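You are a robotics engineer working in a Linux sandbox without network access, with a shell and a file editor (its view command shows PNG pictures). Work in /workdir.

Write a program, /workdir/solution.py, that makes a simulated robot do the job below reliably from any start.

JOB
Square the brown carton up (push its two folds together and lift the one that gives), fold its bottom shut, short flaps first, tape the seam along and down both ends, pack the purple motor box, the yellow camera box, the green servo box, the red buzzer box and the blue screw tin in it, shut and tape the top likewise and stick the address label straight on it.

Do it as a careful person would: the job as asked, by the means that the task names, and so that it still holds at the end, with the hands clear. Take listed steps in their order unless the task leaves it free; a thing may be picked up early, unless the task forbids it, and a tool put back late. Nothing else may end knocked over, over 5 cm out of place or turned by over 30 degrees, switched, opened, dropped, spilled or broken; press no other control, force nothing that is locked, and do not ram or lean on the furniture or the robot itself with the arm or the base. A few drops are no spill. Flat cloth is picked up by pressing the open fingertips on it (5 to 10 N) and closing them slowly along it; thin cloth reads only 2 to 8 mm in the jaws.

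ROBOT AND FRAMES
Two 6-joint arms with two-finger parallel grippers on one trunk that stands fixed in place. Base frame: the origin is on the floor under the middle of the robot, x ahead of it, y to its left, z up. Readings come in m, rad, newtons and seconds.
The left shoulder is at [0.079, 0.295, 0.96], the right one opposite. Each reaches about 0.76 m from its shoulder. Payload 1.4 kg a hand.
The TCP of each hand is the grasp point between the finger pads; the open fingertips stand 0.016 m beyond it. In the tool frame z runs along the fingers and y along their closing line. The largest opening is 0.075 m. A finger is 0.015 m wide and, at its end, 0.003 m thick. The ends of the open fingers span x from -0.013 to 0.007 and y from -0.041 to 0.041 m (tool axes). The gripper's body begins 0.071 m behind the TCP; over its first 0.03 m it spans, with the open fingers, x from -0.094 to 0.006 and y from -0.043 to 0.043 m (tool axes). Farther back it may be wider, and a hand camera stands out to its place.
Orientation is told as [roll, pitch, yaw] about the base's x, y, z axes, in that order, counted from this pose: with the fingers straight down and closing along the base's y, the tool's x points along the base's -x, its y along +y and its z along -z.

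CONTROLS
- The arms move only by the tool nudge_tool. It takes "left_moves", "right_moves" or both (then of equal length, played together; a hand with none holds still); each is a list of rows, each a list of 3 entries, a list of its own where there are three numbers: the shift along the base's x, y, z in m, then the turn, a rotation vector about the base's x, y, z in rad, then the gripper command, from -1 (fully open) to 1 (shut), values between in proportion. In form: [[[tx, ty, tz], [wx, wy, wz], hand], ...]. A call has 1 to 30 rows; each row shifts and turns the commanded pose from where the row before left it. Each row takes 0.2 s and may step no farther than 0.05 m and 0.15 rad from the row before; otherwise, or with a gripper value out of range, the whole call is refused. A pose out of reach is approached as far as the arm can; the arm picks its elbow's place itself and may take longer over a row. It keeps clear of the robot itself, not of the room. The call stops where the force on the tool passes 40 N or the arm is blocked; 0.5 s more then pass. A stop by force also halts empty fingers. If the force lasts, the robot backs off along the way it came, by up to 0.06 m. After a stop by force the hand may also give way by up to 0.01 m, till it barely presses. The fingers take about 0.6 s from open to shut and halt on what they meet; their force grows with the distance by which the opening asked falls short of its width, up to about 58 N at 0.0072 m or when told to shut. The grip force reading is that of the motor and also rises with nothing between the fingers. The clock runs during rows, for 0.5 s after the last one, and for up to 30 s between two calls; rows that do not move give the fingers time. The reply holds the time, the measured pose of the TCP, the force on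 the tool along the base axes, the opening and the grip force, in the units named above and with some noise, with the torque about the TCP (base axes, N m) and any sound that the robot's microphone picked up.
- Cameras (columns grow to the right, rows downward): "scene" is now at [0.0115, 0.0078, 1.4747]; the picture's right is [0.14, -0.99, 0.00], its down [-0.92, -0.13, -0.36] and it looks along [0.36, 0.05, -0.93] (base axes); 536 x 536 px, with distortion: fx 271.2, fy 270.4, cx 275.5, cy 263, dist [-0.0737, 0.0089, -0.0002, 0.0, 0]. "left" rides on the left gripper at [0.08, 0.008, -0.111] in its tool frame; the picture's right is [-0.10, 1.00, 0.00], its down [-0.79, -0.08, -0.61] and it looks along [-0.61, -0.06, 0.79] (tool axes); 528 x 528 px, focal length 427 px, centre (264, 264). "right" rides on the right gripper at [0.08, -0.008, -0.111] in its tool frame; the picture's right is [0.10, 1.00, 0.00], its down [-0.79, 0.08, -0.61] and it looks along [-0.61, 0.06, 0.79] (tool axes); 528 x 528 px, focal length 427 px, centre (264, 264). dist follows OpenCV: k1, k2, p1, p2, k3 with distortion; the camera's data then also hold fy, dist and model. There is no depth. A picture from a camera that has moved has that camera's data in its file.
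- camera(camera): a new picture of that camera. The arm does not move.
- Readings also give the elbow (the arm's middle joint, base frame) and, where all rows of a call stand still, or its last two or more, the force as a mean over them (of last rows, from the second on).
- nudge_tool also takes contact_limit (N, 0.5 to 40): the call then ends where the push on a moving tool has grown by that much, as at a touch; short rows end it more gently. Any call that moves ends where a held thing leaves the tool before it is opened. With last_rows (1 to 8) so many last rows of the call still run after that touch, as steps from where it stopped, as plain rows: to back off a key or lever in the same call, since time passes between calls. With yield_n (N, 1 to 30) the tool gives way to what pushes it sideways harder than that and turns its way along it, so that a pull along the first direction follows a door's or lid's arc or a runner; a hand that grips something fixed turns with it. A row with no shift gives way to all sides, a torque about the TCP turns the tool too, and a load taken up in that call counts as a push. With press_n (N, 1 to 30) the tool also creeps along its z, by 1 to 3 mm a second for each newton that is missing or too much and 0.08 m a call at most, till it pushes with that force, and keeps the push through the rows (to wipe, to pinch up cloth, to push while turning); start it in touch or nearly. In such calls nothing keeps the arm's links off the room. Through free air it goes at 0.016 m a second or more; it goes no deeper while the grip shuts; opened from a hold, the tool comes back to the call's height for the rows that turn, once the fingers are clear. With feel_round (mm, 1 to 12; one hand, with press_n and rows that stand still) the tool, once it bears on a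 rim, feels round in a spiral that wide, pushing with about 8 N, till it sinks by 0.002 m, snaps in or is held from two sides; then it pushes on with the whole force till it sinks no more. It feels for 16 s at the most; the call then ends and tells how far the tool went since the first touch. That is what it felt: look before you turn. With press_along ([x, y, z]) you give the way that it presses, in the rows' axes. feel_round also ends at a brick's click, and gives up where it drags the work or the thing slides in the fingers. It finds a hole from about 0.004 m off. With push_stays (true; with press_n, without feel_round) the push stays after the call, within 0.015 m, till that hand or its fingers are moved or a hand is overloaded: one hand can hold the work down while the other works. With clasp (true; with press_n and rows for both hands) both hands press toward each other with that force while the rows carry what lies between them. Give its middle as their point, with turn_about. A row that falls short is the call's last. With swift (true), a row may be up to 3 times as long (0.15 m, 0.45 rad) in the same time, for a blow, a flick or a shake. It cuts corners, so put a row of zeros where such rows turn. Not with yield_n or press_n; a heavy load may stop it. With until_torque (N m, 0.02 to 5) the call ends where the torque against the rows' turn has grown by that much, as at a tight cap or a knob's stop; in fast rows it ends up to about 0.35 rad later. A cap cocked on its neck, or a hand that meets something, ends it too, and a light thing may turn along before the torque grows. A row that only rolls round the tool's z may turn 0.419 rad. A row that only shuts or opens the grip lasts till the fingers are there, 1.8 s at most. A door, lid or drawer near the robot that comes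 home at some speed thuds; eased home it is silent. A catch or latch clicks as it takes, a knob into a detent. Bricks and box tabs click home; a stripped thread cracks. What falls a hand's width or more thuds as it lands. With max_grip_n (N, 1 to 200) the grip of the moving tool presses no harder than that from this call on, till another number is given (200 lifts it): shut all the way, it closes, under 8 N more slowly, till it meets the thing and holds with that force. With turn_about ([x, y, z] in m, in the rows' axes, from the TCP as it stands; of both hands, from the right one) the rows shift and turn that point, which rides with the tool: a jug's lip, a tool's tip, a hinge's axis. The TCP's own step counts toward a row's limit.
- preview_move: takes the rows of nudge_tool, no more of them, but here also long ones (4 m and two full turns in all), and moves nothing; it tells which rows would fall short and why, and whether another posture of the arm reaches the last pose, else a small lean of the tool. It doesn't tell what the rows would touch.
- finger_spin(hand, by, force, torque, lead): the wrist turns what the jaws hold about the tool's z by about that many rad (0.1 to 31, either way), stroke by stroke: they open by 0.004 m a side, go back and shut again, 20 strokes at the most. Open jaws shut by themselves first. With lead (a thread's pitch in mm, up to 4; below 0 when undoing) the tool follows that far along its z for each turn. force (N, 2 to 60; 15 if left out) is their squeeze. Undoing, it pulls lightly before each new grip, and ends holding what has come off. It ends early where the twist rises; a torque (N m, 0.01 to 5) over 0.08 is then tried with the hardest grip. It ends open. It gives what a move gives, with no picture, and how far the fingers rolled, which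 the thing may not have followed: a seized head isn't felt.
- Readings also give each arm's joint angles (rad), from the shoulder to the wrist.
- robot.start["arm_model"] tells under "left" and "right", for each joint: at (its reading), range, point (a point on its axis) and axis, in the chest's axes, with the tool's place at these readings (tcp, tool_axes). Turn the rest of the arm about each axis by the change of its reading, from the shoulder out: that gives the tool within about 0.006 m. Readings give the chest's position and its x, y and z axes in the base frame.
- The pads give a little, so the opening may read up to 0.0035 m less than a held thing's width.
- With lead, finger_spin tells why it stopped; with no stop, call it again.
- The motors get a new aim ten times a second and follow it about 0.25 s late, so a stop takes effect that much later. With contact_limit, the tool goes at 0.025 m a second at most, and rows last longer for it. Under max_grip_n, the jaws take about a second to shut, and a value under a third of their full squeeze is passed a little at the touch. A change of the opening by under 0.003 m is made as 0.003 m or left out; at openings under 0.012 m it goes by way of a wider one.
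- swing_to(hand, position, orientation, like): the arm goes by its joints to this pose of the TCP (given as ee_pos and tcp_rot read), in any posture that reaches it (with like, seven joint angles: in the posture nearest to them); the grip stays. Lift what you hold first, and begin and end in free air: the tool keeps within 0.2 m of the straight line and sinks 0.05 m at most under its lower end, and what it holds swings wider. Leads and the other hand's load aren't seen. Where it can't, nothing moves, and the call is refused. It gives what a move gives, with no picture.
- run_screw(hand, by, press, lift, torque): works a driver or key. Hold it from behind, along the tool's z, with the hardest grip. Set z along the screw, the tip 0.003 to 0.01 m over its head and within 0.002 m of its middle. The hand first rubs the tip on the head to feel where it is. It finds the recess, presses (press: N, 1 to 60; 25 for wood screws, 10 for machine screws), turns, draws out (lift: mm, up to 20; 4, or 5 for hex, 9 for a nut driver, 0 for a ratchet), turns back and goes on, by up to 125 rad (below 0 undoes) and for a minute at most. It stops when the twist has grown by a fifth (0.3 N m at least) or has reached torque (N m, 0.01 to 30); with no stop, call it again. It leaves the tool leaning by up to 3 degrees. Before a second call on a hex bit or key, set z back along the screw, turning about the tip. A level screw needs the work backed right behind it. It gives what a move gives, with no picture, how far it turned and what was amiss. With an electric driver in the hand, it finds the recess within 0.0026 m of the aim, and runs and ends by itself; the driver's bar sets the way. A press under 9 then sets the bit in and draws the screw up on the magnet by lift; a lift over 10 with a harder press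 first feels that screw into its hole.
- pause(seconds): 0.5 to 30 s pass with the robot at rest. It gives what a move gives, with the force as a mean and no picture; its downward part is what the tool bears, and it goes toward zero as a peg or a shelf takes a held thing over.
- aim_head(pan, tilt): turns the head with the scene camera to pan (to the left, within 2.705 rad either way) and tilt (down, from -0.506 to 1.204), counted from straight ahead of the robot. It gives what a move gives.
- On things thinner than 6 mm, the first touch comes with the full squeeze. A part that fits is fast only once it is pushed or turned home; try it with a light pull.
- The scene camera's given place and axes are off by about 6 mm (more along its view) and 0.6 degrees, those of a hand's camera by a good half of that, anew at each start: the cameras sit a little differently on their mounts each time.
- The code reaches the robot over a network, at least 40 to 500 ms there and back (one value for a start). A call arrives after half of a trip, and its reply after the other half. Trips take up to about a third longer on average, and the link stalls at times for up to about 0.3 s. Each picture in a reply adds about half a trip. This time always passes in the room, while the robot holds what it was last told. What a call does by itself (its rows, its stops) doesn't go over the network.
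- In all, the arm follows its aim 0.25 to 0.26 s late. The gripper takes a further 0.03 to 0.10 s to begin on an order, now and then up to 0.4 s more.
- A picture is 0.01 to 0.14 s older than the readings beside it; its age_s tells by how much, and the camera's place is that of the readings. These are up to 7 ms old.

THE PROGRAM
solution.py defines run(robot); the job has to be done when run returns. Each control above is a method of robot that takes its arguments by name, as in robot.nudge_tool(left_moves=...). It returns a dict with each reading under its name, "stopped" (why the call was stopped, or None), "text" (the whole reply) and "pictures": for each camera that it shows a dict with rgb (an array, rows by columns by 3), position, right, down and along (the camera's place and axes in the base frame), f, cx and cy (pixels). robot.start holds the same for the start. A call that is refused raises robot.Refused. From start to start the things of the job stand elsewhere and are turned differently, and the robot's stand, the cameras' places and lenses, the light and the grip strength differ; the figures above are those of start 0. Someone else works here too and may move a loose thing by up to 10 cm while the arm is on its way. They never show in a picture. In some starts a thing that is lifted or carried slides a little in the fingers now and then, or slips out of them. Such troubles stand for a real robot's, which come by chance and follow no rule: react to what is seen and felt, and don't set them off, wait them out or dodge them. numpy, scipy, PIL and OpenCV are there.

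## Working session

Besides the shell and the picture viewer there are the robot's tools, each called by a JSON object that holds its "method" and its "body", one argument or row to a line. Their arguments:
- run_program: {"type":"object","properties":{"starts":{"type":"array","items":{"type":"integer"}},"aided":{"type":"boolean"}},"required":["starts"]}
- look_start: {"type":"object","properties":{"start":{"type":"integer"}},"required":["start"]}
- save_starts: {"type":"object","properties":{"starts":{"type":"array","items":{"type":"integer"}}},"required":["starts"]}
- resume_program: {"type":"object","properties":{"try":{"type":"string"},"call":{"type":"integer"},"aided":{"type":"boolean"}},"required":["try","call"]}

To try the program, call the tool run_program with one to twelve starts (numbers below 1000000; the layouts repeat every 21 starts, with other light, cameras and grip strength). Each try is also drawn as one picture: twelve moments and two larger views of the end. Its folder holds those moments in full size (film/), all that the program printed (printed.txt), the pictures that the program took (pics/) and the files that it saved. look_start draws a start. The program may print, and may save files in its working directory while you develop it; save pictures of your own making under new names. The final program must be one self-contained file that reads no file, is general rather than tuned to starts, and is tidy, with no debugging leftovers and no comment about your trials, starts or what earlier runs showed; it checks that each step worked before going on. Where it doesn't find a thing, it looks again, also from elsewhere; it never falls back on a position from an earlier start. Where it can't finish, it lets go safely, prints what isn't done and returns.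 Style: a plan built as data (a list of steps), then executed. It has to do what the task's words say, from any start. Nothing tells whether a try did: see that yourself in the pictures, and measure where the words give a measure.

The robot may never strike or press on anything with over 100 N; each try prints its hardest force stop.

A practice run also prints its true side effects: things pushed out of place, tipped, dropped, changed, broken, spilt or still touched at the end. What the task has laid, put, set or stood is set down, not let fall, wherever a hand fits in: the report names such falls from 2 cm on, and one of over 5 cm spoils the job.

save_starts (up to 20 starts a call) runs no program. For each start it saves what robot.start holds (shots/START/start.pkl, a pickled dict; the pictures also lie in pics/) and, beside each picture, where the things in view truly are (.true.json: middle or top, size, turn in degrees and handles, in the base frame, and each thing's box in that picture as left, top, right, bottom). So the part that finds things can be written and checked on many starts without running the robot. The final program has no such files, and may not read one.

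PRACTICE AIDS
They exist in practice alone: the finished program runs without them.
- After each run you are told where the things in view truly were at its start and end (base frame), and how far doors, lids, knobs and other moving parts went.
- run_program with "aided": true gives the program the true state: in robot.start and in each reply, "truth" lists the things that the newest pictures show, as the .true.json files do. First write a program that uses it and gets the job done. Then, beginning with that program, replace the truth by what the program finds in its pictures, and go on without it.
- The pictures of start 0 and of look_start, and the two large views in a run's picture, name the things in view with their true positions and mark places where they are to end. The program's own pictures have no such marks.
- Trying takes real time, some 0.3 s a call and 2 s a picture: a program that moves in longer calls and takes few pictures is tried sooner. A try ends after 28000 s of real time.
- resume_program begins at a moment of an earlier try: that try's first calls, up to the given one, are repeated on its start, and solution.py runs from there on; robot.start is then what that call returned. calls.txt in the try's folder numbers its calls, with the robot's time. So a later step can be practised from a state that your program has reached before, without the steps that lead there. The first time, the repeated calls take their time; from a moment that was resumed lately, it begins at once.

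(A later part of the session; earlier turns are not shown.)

```bash
cd /workdir; cat src/d_*.py src/e_*.py
```

```text
# ---------------------------------------------------------------------------------------------------------------------
# Pictures, and fitting the outlines of solids to them
# ---------------------------------------------------------------------------------------------------------------------

# Middle and half width of the hue (degrees), least and most saturation, least and most brightness.
COLOURS = {
    'purple': (278, 28, 0.25, 1.1, 0.06, 9),
    'yellow': (52, 11, 0.52, 1.1, 0.15, 9),
    'green': (135, 28, 0.36, 1.1, 0.08, 9),
    'red': (1, 12, 0.48, 1.1, 0.12, 9),
    'blue': (217, 22, 0.40, 1.1, 0.08, 9),
    'card': (31, 11, 0.30, 0.72, 0.18, 9),
    'tape': (31, 11, 0.60, 1.1, 0.12, 9),
    'white': (0, 360, -1, 0.25, 0.72, 9),
    'dark': (0, 360, -1, 0.33, -1, 0.40),
    'table': (120, 45, 0.11, 0.42, 0.15, 9),
}

Solid = namedtuple('Solid', 'colour corners')           # a prism; corners are two rings, (2, sides, 3)
Fit = namedtuple('Fit', 'values match seen')            # match: 0 to 1; seen: the share of the outline in view


def ramp(value, edge, width):
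    return np.clip((value - edge) / width + 0.5, 0, 1)


class Picture:
    def __init__(self, name, data, joints):
        self.name, self.joints, self.rgb = name, joints, data['rgb']
        axes = Rotation.from_matrix(np.array([data['right'], data['down'], data['along']], float).T).as_matrix()
        self.reading = self.p, self.R = np.array(data['position'], float), axes
        self.focus, self.middle = vec(data['f'], data.get('fy', data['f'])), vec(data['cx'], data['cy'])
        self.bulge = np.array(data.get('dist', [0, 0]), float)[:2]
        self.image = cv2.GaussianBlur(self.rgb.astype(np.float32), (0, 0), 0.6)
        self.image /= np.percentile(self.image.max(2), 97)
        self.hsv = cv2.cvtColor(self.image, cv2.COLOR_RGB2HSV)
        self.clear = np.ones(self.rgb.shape[:2], np.float32)
        self.maps = {}

    def project(self, points):
        seen = (points - self.p) @ self.R
        x = np.clip(seen[..., :2] / np.maximum(seen[..., 2:], 0.01), -2, 2)
        r2 = (x * x).sum(-1, keepdims=True)
        return x * (1 + self.bulge[0] * r2 + self.bulge[1] * r2 * r2) * self.focus + self.middle

    def rays(self, pixels):
        x = bent = (pixels - self.middle) / self.focus
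        for _ in range(8):
            r2 = (x * x).sum(-1, keepdims=True)
            x = bent / (1 + self.bulge[0] * r2 + self.bulge[1] * r2 * r2)
        return x @ self.R[:, :2].T + self.R[:, 2]

    def on_level(self, pixels, z):
        rays = self.rays(pixels)
        return self.p + rays * (z - self.p[2]) / np.minimum(rays[..., 2:], -0.01)

    def likeness(self, colour):
        """How well each pixel matches a colour, 0 to 1."""
        if colour not in self.maps:
            hue, width, pale, vivid, dim, bright = COLOURS[colour]
            h, s, v = np.moveaxis(self.hsv, 2, 0)
            self.maps[colour] = (ramp(-np.abs(wrap(h - hue)), -width, 6) * ramp(s, pale, 0.08) * ramp(-s, -vivid, 0.08)
                                 * ramp(v, dim, 0.08) * ramp(-v, -bright, 0.1)).astype(np.float32)
        return self.maps[colour]

    def hide(self, centres, radii):
        """Marks what lies behind the hull of some balls as unseen."""
        front = (centres - self.p) @ self.R[:, 2] > radii + 0.012
        if front.any():
            rim = heading(np.arange(0, 360, 30)) @ self.R.T
            pixels = self.project(centres[front, None] + radii[front, None, None] * rim).reshape(-1, 2)
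            cv2.fillConvexPoly(self.clear, cv2.convexHull(pixels.round().astype(np.int32)), 0)


def sample(image, pixels):
    pixels = np.atleast_2d(pixels).astype(np.float32)
    shape = pixels.shape[:-1]
    pixels = pixels.reshape(len(pixels), -1, 2)
    return cv2.remap(image, pixels[..., 0], pixels[..., 1], cv2.INTER_LINEAR).reshape(shape + image.shape[2:])


def block(colour, box):
    signs = np.array([[(x, y, z) for x, y in ((-1, -1), (1, -1), (1, 1), (-1, 1))] for z in (-1, 1)])
    return Solid(colour, box.centre + (signs * box.half) @ box.axes.T)


def drum(colour, centre, axes, radius, height):
    ring = heading(np.arange(0, 360, 12)) * radius * 1.003
    return Solid(colour, centre + np.array([ring - Z * height / 2, ring + Z * height / 2]) @ axes.T)


def faces(corners):
    """Outward normals and a point of each face: the sides, then the two ends."""
    low, high = corners
    normals = np.cross(np.roll(low, -1, 0) - low, high - low)
    up = np.cross(low[1] - low[0], low[2] - low[1])
    normals, points = unit(np.vstack([normals, -up, up])), np.vstack([low, low[0], high[0]])
    return normals * np.sign(((points - corners.mean((0, 1))) * normals).sum(1))[:, None], points


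def entry(corners, eye, rays):
    """Where along each ray it enters a solid; infinite where it misses."""
    normals, points = faces(corners)
    slope = rays @ normals.T + 1e-12
    t = ((points - eye) * normals).sum(1) / slope
    enter, leave = np.where(slope < 0, t, 0).max(1), np.where(slope > 0, t, np.inf).min(1)
    return np.where(enter < leave, enter, np.inf)


class Outline:
    """Points along the edges that bound the coloured solids in one picture. Solids of no colour only hide others."""

    def __init__(self, solids, picture):
        rows, first = [], 0
        for index, (colour, corners) in enumerate(solids):
            k, (normals, points) = corners.shape[1], faces(corners)
            front, pixels = ((picture.p - points) * normals).sum(1) > 0, picture.project(corners.reshape(-1, 3))
            for i in range(k if colour else 0):
                j = (i + 1) % k
                for a, b, face in ((i, j, k), (k + i, k + j, k + 1), (j, k + j, j)):
                    if front[i] != front[face]:
                        count = norm(pixels[a] - pixels[b]) / (3 if picture.name == 'scene' else 7)
                        count = min(int(count + 0.4 + 0.3 * (i % 3)), 80)
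                        rows += [(index, first + a, first + b, (n + 0.5) / count) for n in range(count)]
            first += 2 * k
        rows = np.array(rows).reshape(-1, 4)
        owner, self.a, self.b = rows[:, :3].T.astype(int)
        self.u = rows[:, 3:]
        points = self.points(solids)
        pixels = picture.project(points)
        normals = unit(picture.project(self.points(solids, 0.01)) - pixels + 1e-9)[:, ::-1] * (1, -1)
        middles = picture.project(np.array([solid.corners.mean((0, 1)) for solid in solids]))
        normals *= np.sign(((pixels - middles[owner]) * normals).sum(1))[:, None]
        rays, beside = points - picture.p, picture.rays(pixels + 2 * normals)
        colours = np.array([solid.colour or '' for solid in solids])[owner]
        bare, shown, outer = (np.ones(len(rows), bool) for _ in range(3))
        for index, (colour, corners) in enumerate(solids):
            free = (owner == index) | (entry(corners, picture.p, rays) > 1 - 0.001 / norm(rays))
            bare, shown = bare & (free | (not colour)), shown & free
            outer &= (colours != colour) | np.isinf(entry(corners, picture.p, beside))
        if len(rows):
            shown &= (rays @ picture.R[:, 2] > 0.04) & (sample(picture.clear, pixels - 3 * normals) > 0.9)
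            shown &= sample(picture.clear, pixels + 3 * normals) > 0.9
        self.seen = shown.sum() / max(bare.sum(), 1)
        self.a, self.b, self.u = self.a[shown], self.b[shown], self.u[shown]
        self.pixels, self.normals, self.colours, self.outer = pixels[shown], normals[shown], colours[shown], outer[shown]

    def points(self, solids, ahead=0.0):
        corners = np.concatenate([solid.corners.reshape(-1, 3) for solid in solids])
        return corners[self.a] + (corners[self.b] - corners[self.a]) * (self.u + ahead)

    def offsets(self, solids, picture):
        """How far (px) each point has moved outwards since the outline was drawn."""
        return ((picture.project(self.points(solids)) - self.pixels) * self.normals).sum(1)

    def evidence(self, picture, reach):
        """For each point and each half pixel across the outline: the contrast, and how much it looks like its edge."""
        across = np.arange(-2 * reach - 4, 2 * reach + 5) / 2
        pixels = self.pixels[:, None] + across[:, None] * self.normals[:, None]
        if not len(pixels):
            return np.zeros((2, 0, len(across) - 8))
        along = self.normals[:, None, ::-1] * (1, -1) * (0.7 if picture.name == 'scene' else 1.5)
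        shade = sum(sample(picture.image, pixels + k * along) for k in (-1, 0, 1)) / 3
        contrast = norm(shade[:, 6:-2] - shade[:, 2:-6])
        like = np.zeros(pixels.shape[:2])
        for colour in set(self.colours):
            like[self.colours == colour] = sample(picture.likeness(colour), pixels[self.colours == colour])
        inside, outside = like[:, :-8], like[:, 8:]
        crest = np.minimum(contrast / (cv2.dilate(contrast, np.ones((1, 7))) + 1e-6), 1) ** 4
        fitting = np.where(self.outer[:, None], inside * (1 - 0.6 * outside), 0.6 * np.minimum(inside + outside, 1))
        return np.array([contrast, contrast ** 2 / (contrast ** 2 + 0.07 ** 2) * crest * fitting])


def linearise(stage, values, spread):
    """The outlines at some values, and how their points move (px) with each value, in units of its spread."""
    solids, pictures = stage(values)
    outlines = [Outline(solids, picture) for picture in pictures]
    columns = []
    for change in np.diag(spread * 0.01):
        solids, pictures = stage(values + change)
        columns.append(np.concatenate([o.offsets(solids, p) for o, p in zip(outlines, pictures)]) / 0.01)
    return outlines, stage(values)[1], np.array(columns).T


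def best_shift(slopes, scores, prior, width):
    """Searches the change of the values that lays the most points on edges, by a shrinking cloud of guesses."""
    rng, size, reach = np.random.default_rng(1), slopes.shape[1], scores.shape[1] // 2
    mean, cloud = np.zeros(size), np.eye(size) * width ** 2
    for _ in range(14):
        blur = np.clip(0.7 * np.sqrt(np.median(((slopes @ cloud) * slopes).sum(1))), 1, 16)
        soft = np.tanh(cv2.GaussianBlur(scores, (int(3 * blur) * 2 + 1, 1), blur) * blur ** 0.7)
        guesses = rng.multivariate_normal(mean, cloud, 150 * size)
        where = np.clip((2 * guesses @ slopes.T).round().astype(int) + reach, 0, 2 * reach)
        merit = 0.6 * soft[np.arange(len(slopes)), where].sum(1) - ((guesses - prior) ** 2).sum(1) / 2
        elite = guesses[np.argsort(-merit)[:12 * size]]
        mean, cloud = elite.mean(0), 0.75 * np.atleast_2d(np.cov(elite.T)) + 0.25 * cloud
    return mean


def fit(stage, expected, spread, searches=(1, 0.4), polishes=(2, 1.2), start=None):
    """Finds the values for which stage(values), a pair of solids and pictures, shows the best matching outlines."""
    expected, spread = np.array(expected, float), np.array(spread, float)
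    values = expected if start is None else start
    for width in searches:
        outlines, pictures, slopes = linearise(stage, values, spread)
        if len(slopes) < 8:
            return Fit(values, 0.0, 0.0)
        reach = int(np.clip(2.5 * width * np.percentile(norm(slopes), 90), 4, 70))
        scores = np.vstack([o.evidence(p, reach)[1] for o, p in zip(outlines, pictures)])
        some = slice(None, None, 1 + len(slopes) // 900)
        values = values + spread * best_shift(slopes[some], scores[some], (expected - values) / spread, width)
    for scale in polishes:
        outlines, pictures, slopes = linearise(stage, values, spread)
        if len(slopes) < 8:
            return Fit(values, 0.0, 0.0)
        reach = int(2 * scale + 1)
        contrast, scores = np.concatenate([o.evidence(p, reach) for o, p in zip(outlines, pictures)], 1)
        across, rows = np.arange(-2 * reach, 2 * reach + 1) / 2, np.arange(len(slopes))
        peak = (scores / (1 + (across / (2 * scale)) ** 2))[:, 1:-1].argmax(1) + 1
        left, top, right = (contrast[rows, peak + k] for k in (-1, 0, 1))
        found = across[peak] + np.clip((right - left) / np.maximum(2 * top - left - right, 1e-6), -2, 2) / 4
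        outer, change = np.concatenate([o.outer for o in outlines]), np.zeros(len(values))
        for _ in range(6):
            near = scores[rows, peak] / (1 + ((found - slopes @ change) / (0.6 * scale)) ** 2)
            weighted = slopes.T * near * np.where(outer, 1.0, 0.5)
            change = np.linalg.solve(weighted @ slopes + np.eye(len(values)),
                                     weighted @ found + (expected - values) / spread)
        values = values + spread * change
    return Fit(values, near[outer].sum() / max(outer.sum(), 8), max(o.seen for o in outlines))


# ---------------------------------------------------------------------------------------------------------------------
# The things on the table
# ---------------------------------------------------------------------------------------------------------------------

TIN, RED, YELLOW = 'blue screw tin', 'red buzzer box', 'yellow camera box'
GREEN, PURPLE = 'green servo box', 'purple motor box'
SIZES = {TIN: vec(0.043, 0.043, 0.032), RED: vec(0.052, 0.028, 0.026), YELLOW: vec(0.042, 0.042, 0.036),
         GREEN: vec(0.050, 0.030, 0.034), PURPLE: vec(0.045, 0.045, 0.048)}
LABEL = vec(0.114, 0.076, 0.0004)

# The tape gun in its own frame: x to the nose, y to its back, z along the roller.
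ROLLER, ROLL = vec(0.143, -0.052, 0), vec(0.036, 0.0085, 0)
GUN_BALLS = np.array([(x, -0.017, 0, 0.019) for x in (-0.14, -0.11, -0.08, -0.05)]
                     + [(*(ROLL + 0.03 * heading(a)), 0.034) for a in range(0, 360, 60)]
                     + [(x, y, z, 0.014) for x, y in ((0.144, -0.053), (0.134, -0.035), (0.11, -0.04))
                        for z in (-0.016, 0.016)])

# The carton in its own frame: x along the seams, z along the walls' height.
LENGTH, WIDTH, FLAP, CARD = 0.22, 0.15, 0.076, 0.003
HALF = vec(0.1135, 0.078, 0.0475)                       # outside, with the flaps shut
LONG_HINGE, SHORT_HINGE = 0.045, 0.042


class Thing:
    """Something that stands at a place (x, y, yaw), with its middle at some height over the table. It shows from
    above as a patch of its colour and area around its mark; turns are the yaws worth trying on such a patch."""

    height, mark, turns = 0.0, np.zeros(3), (0, 90)
    doubt = vec(0.008, 0.008, 8)

    def __init__(self, place=(0, 0, 0)):
        self.place = np.array(place, float)

    def changed(self, **changes):
        other = copy.deepcopy(self)
        other.__dict__.update(changes)
        return other

    def pose(self):
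        return vec(*self.place[:2], TABLE + self.height), yawed(self.place[2])

    def part(self, centre, half):
        p, R = self.pose()
        return Box(p + R @ centre, R, np.array(half))

    def yaws(self, long_side):
        return long_side + np.array(self.turns)

    def solids(self):
        return [block(self.colour, box) for box in self.boxes()]

    def balls(self, radius=0.012):
        """Centres and radii of balls spread over the thing."""
        centres = [box.centre + grid(*(np.linspace(-h, h, 1 + int(h / 0.012)) * (h >= 0.012) for h in box.half)).T
                   @ box.axes.T for box in self.boxes()]
        return np.concatenate(centres), np.full(sum(map(len, centres)), radius)

    def credit(self, picture):
        """How well details other than the outline agree with a picture, up to about 1."""
        return 1.0


class Bench(Thing):
    colour, area, height, mark, doubt = 'table', 0.45, -0.04, Z * 0.04, vec(0.015, 0.015, 1)
    half = vec(0.313, 0.45, 0.04)

    def yaws(self, long_side):
        return [0]

    def boxes(self):
        return [self.part(np.zeros(3), self.half)]

    def solids(self):
        return [block(self.colour, self.part(Z * 0.039, self.half - Z * 0.039))]

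    def room(self, points):
        """How far points are inside the top's edges."""
        p, R = self.pose()
        return (self.half - np.abs((points - p) @ R))[..., :2].min(-1)


class Board(Thing):
    """The sheet of instructions that leans at the back; its place is the middle of its lower edge."""

    colour, area, mark, doubt = 'white', 0.09, vec(0.07, 0, 0.13), vec(0.02, 0.02, 5)
    width, length, lean = 0.42, 0.302, 28.6

    def yaws(self, long_side):
        return [-8, 8]

    def boxes(self):
        p, R = self.pose()
        R = R @ about(Y, self.lean)
        return [Box(p + R @ vec(0.002, 0, self.length / 2), R, vec(0.002, self.width / 2, self.length / 2)),
                self.part(vec(0.12, 0, 0.06), vec(0.06, self.width / 2, 0.06))]

    def solids(self):
        return [block('white', self.boxes()[0])]


class Item(Thing):
    turns = (0, 45, 90)

    def __init__(self, name):
        super().__init__()
        self.size, self.round, self.colour = SIZES[name], name == TIN, name.split()[0]
        self.height, self.mark, self.area = self.size[2] / 2, Z * self.size[2] / 4, 1.3 * self.size[0] * self.size[1]

    def boxes(self):
        return [self.part(np.zeros(3), self.size / 2)]

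    def solids(self):
        return [drum(self.colour, *self.pose(), self.size[0] / 2, self.size[2])] if self.round else super().solids()


class Feeder(Thing):
    """The label feeder. Its place is that of the label, with x towards the label's free end."""

    colour, area, height, loaded = 'white', LABEL[0] * LABEL[1], 0.0752, True

    def yaws(self, long_side):
        return [180 + wrap(long_side, 180)]

    def boxes(self):
        body = self.part(vec(-0.026, 0, -0.038), vec(0.059, 0.06, 0.0375))
        return [body] + [self.part(np.zeros(3), LABEL / 2)] * self.loaded

    def solids(self):
        return [block(colour, box) for colour, box in zip((None, 'white'), self.boxes())]


class Gun(Thing):
    colour, area, height, mark, turns = 'tape', 0.008, 0.029, ROLL + Z * 0.01, range(0, 360, 24)

    def boxes(self):
        return [self.part(ROLL, (0.05, 0.05, 0.029)), self.part(vec(-0.08, -0.018, -0.007), (0.074, 0.012, 0.022)),
                self.part(vec(0.12, -0.04, 0), (0.036, 0.024, 0.029))]

    def solids(self):
        return gun_solids(*self.pose())


def gun_solids(p, R):
    return [drum('tape', p + R @ (ROLL + Z * 0.001), R, 0.054, 0.0485),
            drum('red', p + R @ (ROLL + Z * 0.0253), R, 0.037, 0.002),
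            block('red', Box(p + R @ vec(-0.0884, -0.018, 0.0005), R, vec(0.0645, 0.0095, 0.015))),
            drum('dark', p + R @ ROLLER, R, 0.0115, 0.0525)]


class Carton(Thing):
    """The carton. While it lies on a long wall, its place is that wall's middle. skew is the angle at the fold that
    gives (90 when square). flaps holds the angles (0 straight on, 90 shut) of the flaps at -z and at +z, each in the
    order of the walls at -y, +x, +y and -x. When it stands, +z is the upper end."""

    colour, doubt = 'card', vec(0.008, 0.008, 3)

    def __init__(self):
        super().__init__()
        self.lying, self.skew, self.flaps = True, 2.0, np.zeros((2, 4))

    @property
    def height(self):
        return 0.004 if self.lying else 0.048 if self.flaps[0, 0] > 80 else LONG_HINGE + FLAP

    @property
    def mark(self):
        return vec(-cos(self.skew), 0, sin(self.skew)) * WIDTH / 2 * self.lying

    @property
    def area(self):
        return 0.09 if self.lying else 0.06

    @property
    def turns(self):
        return range(0, 360, 180 if self.skew < 10 else 20)

    def pose(self):
        p, R = super().pose()
        return (p + R @ self.mark, R @ about(X, 90)) if self.lying else (p, R)

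    def credit(self, picture):
        """The flat carton shows which way round it lies by the dark slots between its upper flaps."""
        if self.skew > 10:
            return 1.0
        p, R = Thing.pose(self)
        x, y = np.meshgrid(np.linspace(-0.009, 0.009, 13), np.outer((-1, 1), np.linspace(0.055, 0.11, 8)))
        shade = sample(picture.image, picture.project(p + np.stack([x + LENGTH / 2 - WIDTH, y, 0 * x + 0.006], -1) @ R.T))
        return 0.7 + np.median(1 - shade[..., 0].min(1) / shade[..., 0].max(1))

    def side(self, direction):
        """Index, upper hinge and outward normal of the wall that faces most nearly in a direction."""
        walls = self.boxes()[::3]
        i = int(np.argmax([wall.axes[:, 2] @ direction for wall in walls]))
        return i, walls[i].centre + Z * walls[i].half[0], walls[i].axes[:, 2]

    def without(self, *sides):
        """The plates, except for the upper flaps on some sides."""
        return [plate for i, plate in enumerate(self.boxes()) if i not in [3 * side + 2 for side in sides]]

    def boxes(self):
        """Each wall, followed by its two flaps."""
        (p, R), across = self.pose(), heading(180 - self.skew) * WIDTH
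        folds = [(X * LENGTH * a + across * b) / 2 for a, b in ((-1, -1), (1, -1), (1, 1), (-1, 1), (-1, -1))]
        plates = []
        for i, (a, b) in enumerate(zip(folds, folds[1:])):
            along, hinge = unit(b - a), SHORT_HINGE if i % 2 else LONG_HINGE
            out, half = vec(along[1], -along[0], 0), norm(b - a) / 2
            middle = (a + b) / 2 + out * (CARD / 2 + 0.0005 * (i % 2))
            plates.append(Box(p + R @ middle, R @ np.array([Z, along, out]).T, vec(hinge, half, CARD / 2)))
            for end, angle in zip((-Z, Z), self.flaps[:, i]):
                up = end * cos(angle) - out * sin(angle)
                plates.append(Box(p + R @ (middle + end * hinge + up * FLAP / 2),
                                  R @ np.array([up, along, end * sin(angle) + out * cos(angle)]).T,
                                  vec(FLAP / 2, half - 0.0035, CARD / 2)))
        return plates
```

```bash
cd /workdir; cat src/f_*.py src/g_*.py
```

```text
# ---------------------------------------------------------------------------------------------------------------------
# Finding the things, and calibrating arms and cameras against them
# ---------------------------------------------------------------------------------------------------------------------

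BENCH, BOARD, CARTON, GUN, FEEDER = 'table', 'board', 'brown carton', 'tape gun', 'label feeder'
BODY = [Box(vec(0, 0, 0.79), np.eye(3), vec(0.165, 0.42, 0.108)), Box(vec(0, 0, 1.2), np.eye(3), vec(0.06, 0.05, 0.4))]
GOOD_MATCH = 0.3


class World:
    """What is known of the things that stand on the table."""

    def __init__(self, things=()):
        self.things = dict(things)

    def __getitem__(self, name):
        return self.things[name]

    def having(self, changes):
        return World({name: thing for name, thing in {**self.things, **changes}.items() if thing})

    def boxes(self, *left_out):
        return BODY + [box for name, thing in self.things.items() if name not in left_out for box in thing.boxes()]

    def screens(self, *left_out):
        """The solids that may hide something."""
        return [solid._replace(colour=None) for name, thing in self.things.items()
                if name not in left_out + (BENCH,) for solid in thing.solids()]

    def refine(self, name, thing, pictures, scale=1.0):
        """Fits the place of a thing that is about where it is thought to be."""
        screens = self.screens(name)
        result = fit(lambda place: (thing.changed(place=place).solids() + screens, pictures),
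                     thing.place, thing.doubt * scale)
        return thing.changed(place=result.values), result

    def patches(self, name, thing, picture):
        """Middle and direction of the patches on the table that have a thing's colour and about its area."""
        step, z = 0.004, TABLE + thing.height + thing.mark[2]
        points = np.stack(np.broadcast_arrays(*np.ogrid[0.18:1.1:step, -0.66:0.66:step], z), -1)
        mask = sample(picture.likeness(thing.colour) * picture.clear, picture.project(points)) > 0.45
        if BENCH in self.things:
            mask &= self[BENCH].room(points) > (0.004 if thing.colour == 'card' else -0.015)
        for solid in self.screens(name, CARTON):
            mask[mask] = np.isinf(entry(solid.corners, picture.p, points[mask] - picture.p))
        mask = cv2.morphologyEx(mask.astype(np.uint8), cv2.MORPH_CLOSE, np.ones((3, 3)))
        mask = cv2.morphologyEx(mask, cv2.MORPH_OPEN, np.ones((3, 3)))
        _, labels, stats, _ = cv2.connectedComponentsWithStats(mask)
        misfit = np.abs(np.log(stats[1:, cv2.CC_STAT_AREA] * step ** 2 / thing.area))
        for index in np.argsort(misfit)[:min(3, (misfit < 1.5).sum())]:
            middle, (a, b), angle = cv2.minAreaRect((points[labels == index + 1][:, :2] * 1000).astype(np.float32))
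            yield vec(*middle, 0) / 1000, angle + 90 * (b > a)

    def search(self, name, thing, pictures):
        """Tries a thing on all patches of its colour. Returns it at the best place, or None."""
        best, score = None, 0.7 * GOOD_MATCH
        for picture in pictures:
            for middle, long_side in self.patches(name, thing, picture):
                for yaw in thing.yaws(long_side):
                    place = np.r_[(middle - yawed(yaw) @ thing.mark)[:2], yaw]
                    found, result = self.refine(name, thing.changed(place=place), pictures, 1.5)
                    merit = result.match * min(1, result.seen + 0.4) * found.credit(picture)
                    if merit > score:
                        best, score = found, merit
        return best and self.refine(name, best, pictures, 0.5)[0]

    def survey(self, pictures):
        """Looks for all that has not been found yet. Returns the names still missing."""
        wanted = {BENCH: Bench(), BOARD: Board(), CARTON: Carton(), GUN: Gun(), FEEDER: Feeder()}
        wanted.update({name: Item(name) for name in (PURPLE, YELLOW, GREEN, TIN, RED)})
        for name, thing in wanted.items():
            if name not in self.things and (found := self.search(name, thing, pictures)):
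                self.things[name] = found
        return [name for name in wanted if name not in self.things]


def calibrate(rig, world, pictures):
    """Fits the errors of head and arms, the places of the things and the joints' play in each picture (the first one
    is the head's) to the outlines: coarsely arm by arm, then picture by picture, and at last all together."""
    names = [name for name in world.things if name not in (BENCH, BOARD)]
    parts = [(np.zeros(6), vec(6, 6, 9, 10, 10, 10) / 1000)] + [(Arm.USUAL_ERRORS, Arm.ERROR_SPREAD)] * 2
    parts += [(np.zeros(6), np.full(6, 0.002))] * len(pictures[1:])
    parts += [(world[name].place, vec(0.02, 0.02, 10)) for name in names]
    expected, spread = (np.concatenate(column) for column in zip(*parts))
    slots = np.split(np.arange(len(expected)), np.cumsum([len(part[0]) for part in parts]))
    plays, places, values = slots[2:2 + len(pictures)], slots[2 + len(pictures):], expected.copy()

    @functools.lru_cache(64)
    def solids(name, *place):
        return world[name].changed(place=vec(*place)).solids()

    def stage(values, shown):
        rig.head_mount = values[slots[0]]
        for arm, slot in zip(rig.arms.values(), slots[1:]):
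            arm.set_errors(values[slot])
        return ([solid for name, slot in zip(names, places) for solid in solids(name, *values[slot])],
                [rig.placed(pictures[i], values[plays[i]]) for i in shown])

    def fit_some(slot, shown, widths, *rounds):
        def partial(some):
            values[slot] = some
            return stage(values, shown)
        result = fit(partial, values[slot], widths, *rounds)
        values[slot] = result.values
        return result.match

    for hand, slot in zip(rig.arms, slots[1:]):
        shown, coarse = [i for i, picture in enumerate(pictures) if picture.name == hand], [0, 1, 2, 4, *range(6, 12)]
        fit_some(slot[coarse], shown, 1.2 * spread[slot[coarse]] + 0.005, (1, 0.4, 0.2), (3,))
    matches = [fit_some(plays[i], [i], np.full(6, 0.02), (1, 0.4), (3, 2)) for i in range(1, len(pictures))]
    shown = [0] + [i + 1 for i, match in enumerate(matches) if match > GOOD_MATCH]
    result = fit(lambda values: stage(values, shown), expected, spread * 0.5, (), (3, 2, 1.2), values)
    stage(result.values, shown)
    for name, slot in zip(names, places):
        world[name].place = result.values[slot]
    for hand in SIDE:
        rig.renew_aim(hand)
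    return result.match, min(sum(pictures[i].name == hand for i in shown) for hand in SIDE)


# ---------------------------------------------------------------------------------------------------------------------
# The work cell: choosing poses, travelling and looking
# ---------------------------------------------------------------------------------------------------------------------

Choice = namedtuple('Choice', 'score hand index way blockers swept')
NO_LOAD = np.zeros((0, 4))
HEAD_TILT = 1.0


class InTheWay(Trouble):
    """Some of the things to be packed stand where a move needs room."""

    def __init__(self, names, swept):
        super().__init__('no room because of the ' + ' and the '.join(names))
        self.names, self.swept = names, swept


class Moved(Trouble):
    """A thing is no longer where the move was planned for."""


def best_of(*choices):
    """The best of some choices, provided that it is possible and nothing stands in its way."""
    best = max(choices, key=lambda choice: choice.score)
    require(best.way, 'no pose of the hand has the reach and the room')
    if best.blockers:
        raise InTheWay(best.blockers, best.swept)
    return best


class Cell:
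    def __init__(self, robot):
        self.rig, self.world = Rig(robot), World()
        self.load = dict.fromkeys(SIDE, NO_LOAD)        # balls of what each hand carries, in its tool frame
        self.padding = 0.025                            # added to the hands until the arms are calibrated
        self.notes = {}

    @property
    def carton(self):
        return self.world[CARTON]

    def expect(self, name, **changes):
        self.world.things[name] = self.world[name].changed(**changes)

    def hand(self, hand, width=None):
        fingers = hand_balls(self.rig.width[hand] if width is None else width)
        return np.vstack([fingers, self.load[hand]]) + vec(0, 0, 0, self.padding)

    def arm_balls(self, hand):
        return self.rig.arms[hand].balls(self.rig.joints(hand), self.hand(hand))

    def items(self, *left_out):
        return [name for name in self.world.things if name in SIZES and name not in left_out]

    def choose(self, hand, poses, width, cost=0.0, skip=(), extra=(), other=None, room=0.012, load=NO_LOAD):
        """Picks from poses (options by waypoints) the option with the most reach and room and the least cost.
        skip names things that may be touched; extra boxes and the other arm's balls may not."""
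        arm, items, balls = self.rig.arms[hand], self.items(*skip), np.vstack([self.hand(hand, width), load])
        p, R = poses[0], np.broadcast_to(poses[1], poses[0].shape + (3,))
        q = arm.joints(p, R)
        margin = arm.margin(q).min(1)
        hope = np.where(margin > 0.03, np.minimum(margin, 0.25) - np.ravel(cost), -np.inf)
        boxes = [self.world[name].boxes()[0] for name in items] + self.world.boxes(*skip, *items) + list(extra)
        score, index, order = -np.inf, None, np.argsort(-hope)
        for some in np.split(order, range(30, len(order), 30)):
            if not len(some := some[hope[some] > score]):
                break
            gaps = arm.gaps(q[some], balls, boxes, other).min(1)
            blocked = gaps[:, :len(items)] < 0.003
            tightest = np.minimum(np.where(blocked, 1, gaps[:, :len(items)]).min(1, initial=room),
                                  gaps[:, len(items):].min(1))
            scores = np.where(tightest > 0.001, hope[some] - 0.3 * (1 - tightest / room) - blocked.sum(1), -np.inf)
            if scores.max() > score:
                score, index, blockers = scores.max(), some[scores.argmax()], blocked[scores.argmax()]
        if index is None:
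            return Choice(score, hand, None, [], [], None)
        return Choice(score, hand, index, list(zip(p[index], R[index])), list(itertools.compress(items, blockers)),
                      joined(arm.balls(q[index], balls)))

    def need_room(self, swept, *skip):
        """Makes sure that no thing to be packed stands within some balls."""
        names = [name for name in self.items(*skip) if box_gaps(*swept, self.world[name].boxes()).min() < 0]
        if names:
            raise InTheWay(names, swept)

    def go(self, ways, **options):
        stopped = self.rig.move(ways, **options)
        require(not stopped, f'a move was stopped: {stopped}')

    def travel(self, hand, pose, width=None, skip=()):
        """Takes a hand to a pose through free air."""
        rig, arm = self.rig, self.rig.arms[hand]
        width = rig.width[hand] if width is None else width
        start, goal = arm.joints(*rig.aim[hand]), arm.joints(*pose[:2])
        require(arm.margin(goal) > 0, 'a pose is out of reach')
        path = arm.route(start if arm.margin(start) > -0.2 else rig.joints(hand), goal,
                         self.hand(hand, max(width, rig.width[hand])), self.world.boxes(*skip),
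                         self.arm_balls(OTHER[hand]))
        way = arm.poses_along(path, 0.025 if len(self.load[hand]) else 0.035)
        self.go({hand: [pose + (width,) for pose in way]}, step=0.04, hold=1)

    def park(self, *hands):
        """Takes hands out of the way and out of the head's view."""
        for hand in hands or SIDE:
            pose = vec(0.33, 0.42 * SIDE[hand], 1.05), about(Y, -25) @ DOWN
            if norm(self.rig.aim[hand][0] - pose[0]) > 0.03:
                self.travel(hand, pose)

    def touch(self, hand):
        """Lowers a hand that is just over a surface until it meets it."""
        require(self.rig.nudge(hand, -0.03 * Z, step=0.005, contact_limit=3), 'the hand met nothing')
        return self.rig.pose(hand)[0][2]

    def pictures(self, *cameras):
        pictures = [self.rig.picture(camera) for camera in cameras]
        for picture, hand in itertools.product(pictures, SIDE):
            p, R = self.rig.pose(hand)
            for ball in self.load[hand]:
                picture.hide((p + R @ ball[:3])[None], ball[3:] + 0.005)
        return pictures

    def view(self, hand, target, direction, distance):
        """A picture of a point from the hand's camera, taken from about a direction and distance."""
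        rng, (spot, axes), arm = np.random.default_rng(0), self.rig.eye[hand], self.rig.arms[hand]
        along = unit(unit(direction) + rng.normal(0, 0.3, (3000, 3)) * rng.random((3000, 1)))
        far = distance * np.exp(rng.normal(0, 0.12, 3000))
        R = tool(along, rng.normal(size=(3000, 3))) @ about(X, -12) @ axes.T
        p, R = at(target - times(far, along), R, spot)
        cost = (np.arccos(np.minimum(along @ unit(direction), 1)) + np.abs(np.log(far / distance))
                + 0.4 * np.nan_to_num(norm((arm.joints(p, R) - self.rig.joints(hand)) * JOINT_LEVER)))
        choice = self.choose(hand, (p[:, None], R[:, None]), None, cost, other=self.arm_balls(OTHER[hand]), room=0.05)
        require(choice.way and not choice.blockers, 'the hand finds no place to look from')
        self.travel(hand, choice.way[0])
        return self.pictures(hand)[0]

    def other_views(self):
        """Pictures of the table from ever other places."""
        self.park()
        yield self.pictures('scene')
        for pan in (0.3, -0.3):
            self.rig.call('aim_head', pan=pan, tilt=HEAD_TILT + 0.1)
            pictures = self.pictures('scene')
            self.rig.call('aim_head', pan=0, tilt=HEAD_TILT)
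            yield pictures
        for y, hand in itertools.product((0.27, 0.08), SIDE):
            picture = self.view(hand, vec(0.5, y * SIDE[hand], TABLE), leaning(X, 15), 0.36)
            self.park(hand)
            yield [picture]

    def follow(self, name, pictures):
        """Updates a thing's place from pictures. Returns False where they should show it but do not."""
        thing, result = self.world.refine(name, self.world[name], pictures)
        if result.seen < 0.35:
            return True
        if result.match < GOOD_MATCH:
            thing = self.world.search(name, self.world[name], pictures)
        if thing:
            self.world.things[name] = thing
        return bool(thing)

    def look(self, *names):
        """Looks at the table afresh. The named things are searched for until they are found."""
        self.park()
        pictures = self.pictures('scene')
        loose = [name for name in self.world.things if name not in (BENCH, BOARD)]
        lost = [name for name in loose if not self.follow(name, pictures)]
        views = self.other_views()
        while lost := [name for name in lost if name in names]:
            pictures = next(views, None)
            require(pictures, f'the {lost[0]} is nowhere to be seen')
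            for name in lost[:]:
                if found := self.world.search(name, self.world[name], pictures):
                    self.world.things[name] = found
                    lost.remove(name)

    def confirm(self, name, way, *cameras):
        """A last look before the hand closes in. Returns the waypoints, shifted along with the thing."""
        before = self.world[name]
        after, result = self.world.refine(name, before, self.pictures(*cameras))
        if result.seen < 0.25:
            return way
        if result.match < GOOD_MATCH or norm(after.place[:2] - before.place[:2]) > 0.012:
            raise Moved(f'the {name} is not where it was')
        if getattr(before, 'round', False):
            after.place[2] = before.place[2]
        self.world.things[name] = after
        (p0, R0), (p1, R1) = before.pose(), after.pose()
        return [(p1 + R1 @ R0.T @ (pose[0] - p0), R1 @ R0.T @ pose[1]) + tuple(pose[2:]) for pose in way]

    def measure_carton(self, pictures, place=1.0, skew=0.0, flaps=0.0):
        """Fits the carton's place, skew and upper flaps, each within some doubt. Returns how well it matches."""
        carton, screens = self.carton, self.world.screens(CARTON)
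        expected = np.r_[carton.place, carton.skew, carton.flaps[1]]
        spread = np.r_[carton.doubt * place, skew, np.broadcast_to(flaps, 4)]

        def shaped(some):
            values = expected.copy()
            values[spread > 0] = some
            return carton.changed(place=values[:3], skew=values[3], flaps=np.array([carton.flaps[0], values[4:]]))

        result = fit(lambda some: (shaped(some).solids() + screens, pictures), expected[spread > 0],
                     spread[spread > 0], (1, 0.5, 0.25))
        if result.match > GOOD_MATCH:
            self.world.things[CARTON] = shaped(result.values)
        return result.match

    def see_carton(self, place=2.0, skew=0.0, flaps=0.0):
        """Parks the arms and measures the carton, which has to be in about the expected state."""
        self.park()
        pictures = self.pictures('scene')
        if self.measure_carton(pictures, place, skew, flaps) <= GOOD_MATCH:
            self.look(CARTON)
            require(self.measure_carton(pictures, place, skew, flaps) > GOOD_MATCH, 'the carton is not as expected')
        return self.carton


def calibration_poses(cell, hand, count):
    """Postures, as different as can be, in which the hand's camera sees much of the things."""
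    rng, arm, (spot, axes) = np.random.default_rng(0), cell.rig.arms[hand], cell.rig.eye[hand]
    marks = [thing.pose()[0] for name, thing in cell.world.things.items() if name not in (BENCH, BOARD, CARTON)] * 2
    marks = np.array(marks + [plate.centre for plate in cell.carton.boxes()[6:]])
    p = rng.uniform((0.26, -0.12, 0.87), (0.56, 0.42, 1.02), (30000, 3)) * vec(1, SIDE[hand], 1)
    R = tool(level(rng.normal(0, 0.6, p.shape), -1), rng.normal(size=p.shape))
    rays = marks - (p + R @ spot)[:, None]
    x, y, depth = np.moveaxis(rays @ (R @ axes), 2, 0)
    in_view = (np.abs(x) < 0.55 * depth) & (y > -0.55 * depth) & (y < np.where(np.abs(x) < 0.18 * depth, 0.2, -0.15) * depth)
    shown = (in_view & (depth < 0.5) & (unit(rays)[..., 2] < -0.45)).sum(1)
    q = arm.joints(p, R)
    good = np.flatnonzero((arm.margin(q) > 0.15) & (shown >= 5))
    good = good[arm.gaps(q[good], cell.hand(hand, OPEN), cell.world.boxes()).min(1) > 0.035]
    picks = [good[shown[good].argmax()]]
    while len(picks) < count:
        novelty = norm((q[good, None] - q[picks]) * vec(1, 1, 1, 1, 1, 0.6)).min(1)
        picks.append(good[np.argmax(novelty * np.sqrt(np.minimum(shown[good], 10)))])
    now = cell.rig.joints(hand)
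    while picks:
        picks.sort(key=lambda i: -norm((q[i] - now) * JOINT_LEVER))
        now = q[picks.pop()]
        yield arm.pose(now)


def get_ready(cell):
    """Finds all things and calibrates the robot against them."""
    rig = cell.rig
    rig.call('aim_head', pan=0, tilt=HEAD_TILT)
    cell.world = World()
    for pictures in cell.other_views():
        if not (missing := cell.world.survey(pictures)):
            break
    require(not missing, 'not found: ' + ', '.join(missing))
    pictures = cell.pictures('scene')
    for hand in SIDE:
        for pose in calibration_poses(cell, hand, 9):
            cell.travel(hand, pose, OPEN)
            pictures += cell.pictures(hand)
        cell.park(hand)
    match, count = calibrate(rig, cell.world, pictures)
    require(match > GOOD_MATCH and count >= 6, 'the pictures of the hands do not agree')
    cell.padding = 0.0
    for name in (BENCH, BOARD):
        cell.world.things[name] = cell.world.refine(name, cell.world[name], pictures[:1])[0]
```

```bash
cd /workdir; cat src/h_*.py src/y_*.py
```

```text
# ---------------------------------------------------------------------------------------------------------------------
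# Squaring the carton up and standing it on end
# ---------------------------------------------------------------------------------------------------------------------

OVERFOLD = 133                                          # the folds spring back from here to square
FLAT = 6                                                # up to this skew the carton counts as flat
PINCH = 0.057                                           # how far from its hinge a flap is pinched


def lying_frame(carton):
    """The middle of the wall on the table, the way to the fold that stays down, and the way to the bottom flaps."""
    p, R = Thing.pose(carton)
    return level(p, TABLE), R[:, 0], R[:, 1]


def lean_limit(cell):
    """How far the lying carton can be folded over before it meets something."""
    boxes, (middle, along, _) = cell.world.boxes(CARTON, BENCH, BOARD), lying_frame(cell.carton)
    for skew in range(80, OVERFOLD + 3, 3):
        centres, radii = cell.carton.changed(skew=skew).balls(0.01)
        overhang = (centres - middle) @ along > LENGTH / 2 + 0.005
        if overhang.any() and box_gaps(centres[overhang], radii[overhang], boxes).min() < 0:
            return skew - 5
    return OVERFOLD


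def plan_hold(cell, swing):
    """Waypoints for the left fingertips: over the table, before the lower flap, at the upper layer's edge, down on
    the lower flap, and away. While the carton is flat, that flap juts out by a narrow ledge only."""
    middle, along, near = lying_frame(cell.carton)
    pitch, turn = options((32, 36, 40, 28), (1, -1))
    inside = np.minimum((0.12 * tan(min(cell.carton.skew, 45)) - 0.004) * tan(pitch - 12), 0.01)
    out = vec(0.133, 0.131, 0.119, 0.113, 0.136) - inside * vec(0, 0, 1, 1, 0) + 0.008 * sin(swing)
    up = vec(0.03, 0.0085, 0.0085, 0.0025, 0.04) + inside * vec(0, 0.4, 0.3, 0, 0)
    R = yawed(-swing) @ tool(leaning(-near, pitch), times(turn, along))
    poses = at(middle - 0.015 * along + times(out, near) + times(up, Z), R, TIP)
    return cell.choose('left', poses, 0, 0.005 * (np.abs(pitch - 32) + swing), (CARTON, BENCH))


def plan_lift(cell, angles, hold):
    """Waypoints for the right fingertips: over the table, beside the fold that gives, and along its arc."""
    (middle, along, near), arm = lying_frame(cell.carton), cell.rig.arms['left']
    lean, pitch, aside, turn = options((30, 38, 45), range(0, 50, 12), (-0.015, 0, 0.015, 0.03), (1, -1))
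    a = np.r_[angles[0], angles[0], angles]
    reach = np.r_[0.166, 0.162, np.interp(angles, (0, 20, 100, OVERFOLD), (0.14, 0.136, 0.136, 0.13))]
    points = (middle - along * LENGTH / 2 + times(aside, near) - times(reach * cos(a), along)
              + times(0.003 + reach * sin(a) + 0.012 * (np.arange(len(a)) == 0), Z))
    lean = np.minimum(lean + a, np.interp(a, (110, OVERFOLD), (45, 34)))
    R = tool(leaning(along, lean) - times(tan(pitch), near), times(turn, near))
    cost = 0.004 * pitch - 0.006 * lean[:, 2:3] - 2 * aside
    return cell.choose('right', at(points, R, TIP), 0, cost, (CARTON, BENCH),
                       other=arm.balls(arm.joints(*hold.way[3]), hand_balls(0)))


def plan_opening(cell):
    """The angles to lift the fold through and the choices for both hands; None if the carton has to be moved first."""
    skew, limit = cell.carton.skew, lean_limit(cell)
    holds = [hold for swing in (0, 20, 40) if (hold := plan_hold(cell, swing)).way]
    for last in [OVERFOLD] * (limit == OVERFOLD) + [min(limit, 110)] * int(skew < 30):
        angles = np.linspace(max(skew - 25, 0), last, 2 + int((last - skew) / 11))
        pairs = [(hold, lift) for hold in holds if (lift := plan_lift(cell, angles, hold)).way]
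        if pairs:
            return angles, *map(best_of, max(pairs, key=lambda pair: pair[0].score + pair[1].score))
    return None


def hold_flap_down(cell, before, edge, down):
    servo, near = Servo(cell.rig), lying_frame(cell.carton)[2]
    for u in (0, 0, 0.4, 0.7, 1):
        servo.go({'left': shifted(before, (edge[0] - before[0]) * u)})
    down = shifted(down, servo.lead['left'])
    cell.go({'left': down}, step=0.002, hold=1)
    cell.go({'left': cell.rig.arms['left'].pressing(down, 9 * Z + near)}, step=0.003, hold=2)


def lift_fold(cell, angles, hold, lift):
    """The left hand holds the lower flap down while the right one pushes the fold that gives up and over."""
    rig, first = cell.rig, cell.carton.skew
    cell.travel('right', shifted(lift.way[0], 0.03 * Z), 0)
    cell.travel('left', hold.way[0], 0)
    way = cell.confirm(CARTON, hold.way + lift.way, 'scene', 'left')
    held, (over, beside), arc = way[:5], way[5:7], way[7:]
    hold_flap_down(cell, *held[1:4])
    servo, done = Servo(rig, 0.015), 0
    try:
        servo.go({'right': over})
        servo.go({'right': shifted(beside, -0.002 * Z)})
        for done, (angle, pose) in enumerate(zip(angles, arc)):
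            if angle < 65:
                cell.go({'right': shifted(pose, servo.lead['right'] - 0.002 * Z * (angle == 0))}, step=0.008)
            else:
                servo.go({'right': pose}, step=0.012)
            if first < FLAT and done == 3:
                cell.expect(CARTON, skew=angle)
                if cell.measure_carton(cell.pictures('scene', 'left'), 1, 7) < GOOD_MATCH or cell.carton.skew < 15:
                    cell.expect(CARTON, skew=first)
                    raise Trouble('the carton does not open')
        rig.call('pause', seconds=12)
        cell.expect(CARTON, skew=np.interp(angles[-1], (100, OVERFOLD), (50, 90)))
    finally:
        back = [pose for angle, pose in zip(angles[:done + 1], arc) if angle > cell.carton.skew - 28][::-1]
        rig.move({'right': back + [shifted(back[-1], -0.06 * back[-1][1][:, 2])]}, 0.02)
        rig.move({'left': [held[2], held[1], held[4]]}, 0.015)


def pushed(place, skew, spots, normals, travels):
    """Where a lying carton gets when spots on its rim (in its own frame) are pushed inwards."""
    centre = -X * WIDTH / 2 * cos(skew)
    turn = np.degrees(np.cross(spots - centre, normals)[..., 2] * travels / 0.1 ** 2)
    shift = times(travels * np.sinc(turn / 360), apply(yawed(turn / 2), normals)) + centre - yawed(turn) @ centre
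    return place + apply(yawed(place[..., 2]), shift) + times(turn, Z)


def push_carton(cell):
    """Pushes the lying carton by its rim, at table height, to where it is nearer to its best place."""
    carton, world = cell.carton, cell.world
    goal = work_spot(cell, OPENING_SPOT) + 0.07 * Y * (carton.skew < 30)
    ends = np.arange(-0.24 if carton.skew < FLAT else -0.1, 0.101, 0.02)
    rim = [(vec(LENGTH / 2 + 0.002, y, 0), -X) for y in np.arange(-0.1, 0.101, 0.02)]
    rim += [(vec(x, side * (LONG_HINGE + FLAP - 0.001), 0), -side * Y) for x in ends for side in (1, -1)]
    spots, normals = (np.array(part)[:, None] for part in zip(*rim))
    travels = np.arange(0, 0.125, 0.012) * np.minimum(1, 0.07 / np.abs(np.cross(spots, normals)[..., 2] + 1e-9))
    places = pushed(carton.place, carton.skew, spots, normals, travels)

    def distance(place):
        return norm(place[..., :2] - goal[:2]) + 0.003 * np.abs(wrap(place[..., 2] - goal[2]))

    then = pushed(places[:, :, None, None], carton.skew, spots, normals, travels)
    cost = 0.6 * distance(places) + 0.4 * distance(then).min((2, 3))
    body = carton.changed(place=np.zeros(3)).balls(0.005)[0][::3]
    bodies = level(places)[:, :, None] + body @ np.swapaxes(yawed(places[..., 2]), -1, -2)
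    tips = level(places, TABLE + 0.001) + apply(yawed(places[..., 2]), spots - 0.003 * normals)
    cost += 9 * np.maximum.accumulate((world[BENCH].room(tips) < 0.002) | (world[BENCH].room(bodies.mean(2)) < 0.07), 1)
    for name in set(world.things) - {BENCH, CARTON}:
        gap = box_gaps(bodies, 0.005, world[name].boxes()).min(-1)
        cost += (0.03 if name in SIZES else 9) * np.maximum.accumulate(gap < np.minimum(gap[:, :1] - 0.001, 0.004), 1)
    lean, pitch, turn = options((0, 8, 16, 24), range(-45, 46, 15), (1, -1))
    for index in np.argsort(cost[:, 1:], axis=None)[:80]:
        i, count = index // (len(travels[0]) - 1), index % (len(travels[0]) - 1) + 2
        require(cost[i, count - 1] < cost[i, 0], 'the carton cannot be pushed to a better place')
        stops, along = np.r_[0, 0, :count, count - 1, count - 1], np.cross(Z, normals[i, 0])
        R = yawed(places[i, stops, 2])
        back, up = np.r_[0.011, 0.009, [0] * count, 0.012, 0.014], np.r_[0.035, [0] * (count + 2), 0.035]
        p, R = at(tips[i, stops] - times(back, R @ normals[i, 0]) + times(up + 0.008 * np.abs(sin(pitch)), Z),
                  R @ tool(leaning(normals[i, 0], lean) + times(tan(pitch), along), times(turn, along)), TIP)
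        fingers = hand_balls(0)
        fouls = box_gaps(p[:, 1, None] + fingers[:, :3] @ np.swapaxes(R[:, 1], 1, 2), fingers[:, 3], carton.boxes())
        penalty = 0.004 * (np.abs(pitch) + np.abs(lean - 8)) + np.where(fouls.min(1) > 0.003, 0, np.inf)[:, None]
        choices = [cell.choose(hand, (p, R), 0, penalty, (CARTON, BENCH), [world[BENCH].part(-0.008 * Z, Bench.half)])
                   for hand in SIDE]
        if any(choice.way for choice in choices):
            break
    cell.need_room(joined(*(carton.changed(place=place).balls(0.008) for place in places[i, :count])))
    choice, servo = best_of(*choices), Servo(cell.rig)
    cell.travel(choice.hand, choice.way[0], 0)
    for pose in cell.confirm(CARTON, choice.way, 'scene'):
        servo.go({choice.hand: pose}, step=0.012)
    cell.expect(CARTON, place=places[i, count - 1])


def square_up(cell):
    cell.look(CARTON)
    for _ in range(12):
        if cell.see_carton(skew=8).skew > 83:
            return
        if plan := plan_opening(cell):
            lift_fold(cell, *plan)
        else:
            push_carton(cell)
    raise Trouble('the carton does not stay square')


def stand_up(cell):
    """Pinches the upper bottom flap, draws the carton near on its far edge and tips it over that edge."""
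    cell.look(CARTON)
    carton, rig = cell.carton, cell.rig
    middle, along, near = lying_frame(carton)
    standing = carton.changed(lying=False)
    goal = work_spot(cell, SHORT_FLAP_SPOT)
    tilt = vec(0, 0, 0, 20, 22, 28, 36, 46, 57, 68, 75, 82, 90, 90)
    drawn = vec(0, 0, 0, 0, 0.5, 0.85, 1, 1, 1, 1, 1, 1, 1, 1)
    first, turn, aside, yaw, nearer = options((65, 58), (1, -1), (-0.04, 0, 0.04), (75, 90, 105), (0, 0.03))
    pitch = np.minimum(first, vec(65, 65, 65, 60, 58, 52, 46, 38, 30, 28, 28, 28, 28, 28))
    yaws = carton.place[2] + wrap(yaw - carton.place[2]) * drawn
    edge = middle - near * (LONG_HINGE + FLAP)
    pivot = level(goal, TABLE) - heading(yaw - 90) * HALF[1] - times(nearer, X)
    A, B = yawed(yaws - 90), about(Y, tilt)
    hinge = edge + (pivot - edge) * drawn[:, None] + apply(A @ B, vec(-0.164, 0, 0.155) + times(aside, Y))
    R = A @ tool(leaning(X, pitch), times(turn, Y))
    p = hinge - PINCH * np.where(tilt[:, None] > 70, apply(A @ B, X), R[..., 2])
    p[:, :2] -= times(0.72 * PINCH * cos(pitch[:, :2]), Z)
    p[:, 0] -= 0.05 * R[:, 0, :, 2]
    p[:, -1] += 0.06 * Z
    cost = (0.004 * (np.abs(yaw - 90) + np.abs(yaw - carton.place[2])) + 2 * np.abs(aside) + 0.01 * (65 - first) + nearer
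            + 9 * (cell.world[BENCH].room(pivot) < 0.025 + 0.11 * np.abs(sin(yaw - 90))))
    choice = best_of(*(cell.choose(hand, (p, R), 0.05, cost, (CARTON,)) for hand in SIDE))
    hand, yaw = choice.hand, yaw[choice.index, 0]
    standing.place = level(pivot[choice.index, 0] + heading(yaw - 90) * HALF[1], yaw)
    cell.need_room(standing.balls(0.02))
    cell.travel(hand, choice.way[0], 0.05)
    way = cell.confirm(CARTON, choice.way[:4], 'scene') + choice.way[4:]
    servo = Servo(rig)
    servo.go({hand: way[0]})
    servo.go({hand: way[1]}, step=0.015)
    way = [shifted(pose, servo.lead[hand]) for pose in way]
    cell.go({hand: [way[1] + (0.03,), shifted(way[1], (way[2][0] - way[1][0]) / 2) + (0.015,), way[2] + (0,)]},
            hold=4, max_grip_n=200)
    if rig.opening(hand) < 0.001:
        rig.move({hand: [way[2] + (0.05,)] * 3 + [way[1], way[0]]}, 0.015)
        raise Trouble('the fingers missed the flap')
    cell.go({hand: way[3:10]}, step=0.015, turn=0.06)
    rig.jaws(hand, 0.03)
    cell.go({hand: way[10:]}, step=0.01)
    cell.world.things[CARTON] = standing
    cell.see_carton(3, 5, 6)


# ---------------------------------------------------------------------------------------------------------------------
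# The plan
# ---------------------------------------------------------------------------------------------------------------------

Step = namedtuple('Step', 'text action arguments', defaults=[()])

PLAN = [
    Step('find the things and calibrate the arms', get_ready),
    Step('square the carton up', square_up),
    Step('stand it bottom up', stand_up),
    Step('slide it in front of the robot', slide_to, [SHORT_FLAP_SPOT]),
    Step("fold the bottom's short flaps", fold_bottom_short_flaps),
    Step('lay the tape gun ready', lay_gun_crosswise),
    Step('turn the carton for taping', slide_to, [TAPING_SPOT]),
    Step("fold the bottom's long flaps", fold_long_flaps),
    Step('tape the bottom', tape_seam),
    Step('turn the carton over', turn_over),
    Step('turn it for packing', slide_to, [PACKING_SPOT]),
    Step("bend the top's short flaps out", flare_short_flaps),
    *(Step(f'pack the {name}', pack, [name]) for name in SLOTS),
    Step("fold the top's short flaps", fold_top_short_flaps),
    Step('turn the carton for taping', slide_to, [TAPING_SPOT]),
    Step("fold the top's long flaps", fold_long_flaps),
    Step('tape the top', tape_seam),
    Step('stick the label on', stick_label),
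    Step('put the tape gun back', put_gun_back),
    Step('take the hands clear', Cell.park),
]


def let_go_safely(cell):
    """Sets down what the hands hold and takes them up and away."""
    for hand in SIDE:
        cell.rig.take_over(hand)
        cell.rig.nudge(hand, 0.04 * Z, step=0.01)


def clear_way(cell, obstruction, depth=0):
    for name in obstruction.names:
        cell.look(name)
        try:
            set_aside(cell, name, obstruction.swept)
        except InTheWay as further:
            require(depth < 2, str(further))
            clear_way(cell, InTheWay(further.names, joined(obstruction.swept, further.swept)), depth + 1)
            set_aside(cell, name, obstruction.swept)


def carry_out(cell, step):
    """Does a step, making room and trying again where need be. Returns what went wrong in the end, if anything."""
    failures, obstruction = [], None
    for _ in range(10):
        try:
            if obstruction:
                pending, obstruction = obstruction, None
                clear_way(cell, pending)
            step.action(cell, *step.arguments)
            return None
        except InTheWay as trouble:
            obstruction = trouble
        except Trouble as trouble:
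            print(f'{step.text}: {trouble}')
            failures += [trouble] * (not isinstance(trouble, Moved))
            let_go_safely(cell)
            if len(failures) == 3:
                break
    return str(failures[-1] if failures else 'there is no room')


def run(robot):
    cell = Cell(robot)
    for index, step in enumerate(PLAN):
        if reason := carry_out(cell, step):
            print(f'Stopped, because {reason}. Not done: ' + '; '.join(step.text for step in PLAN[index:]))
            return
    print('The carton is packed, taped and labelled.')
```

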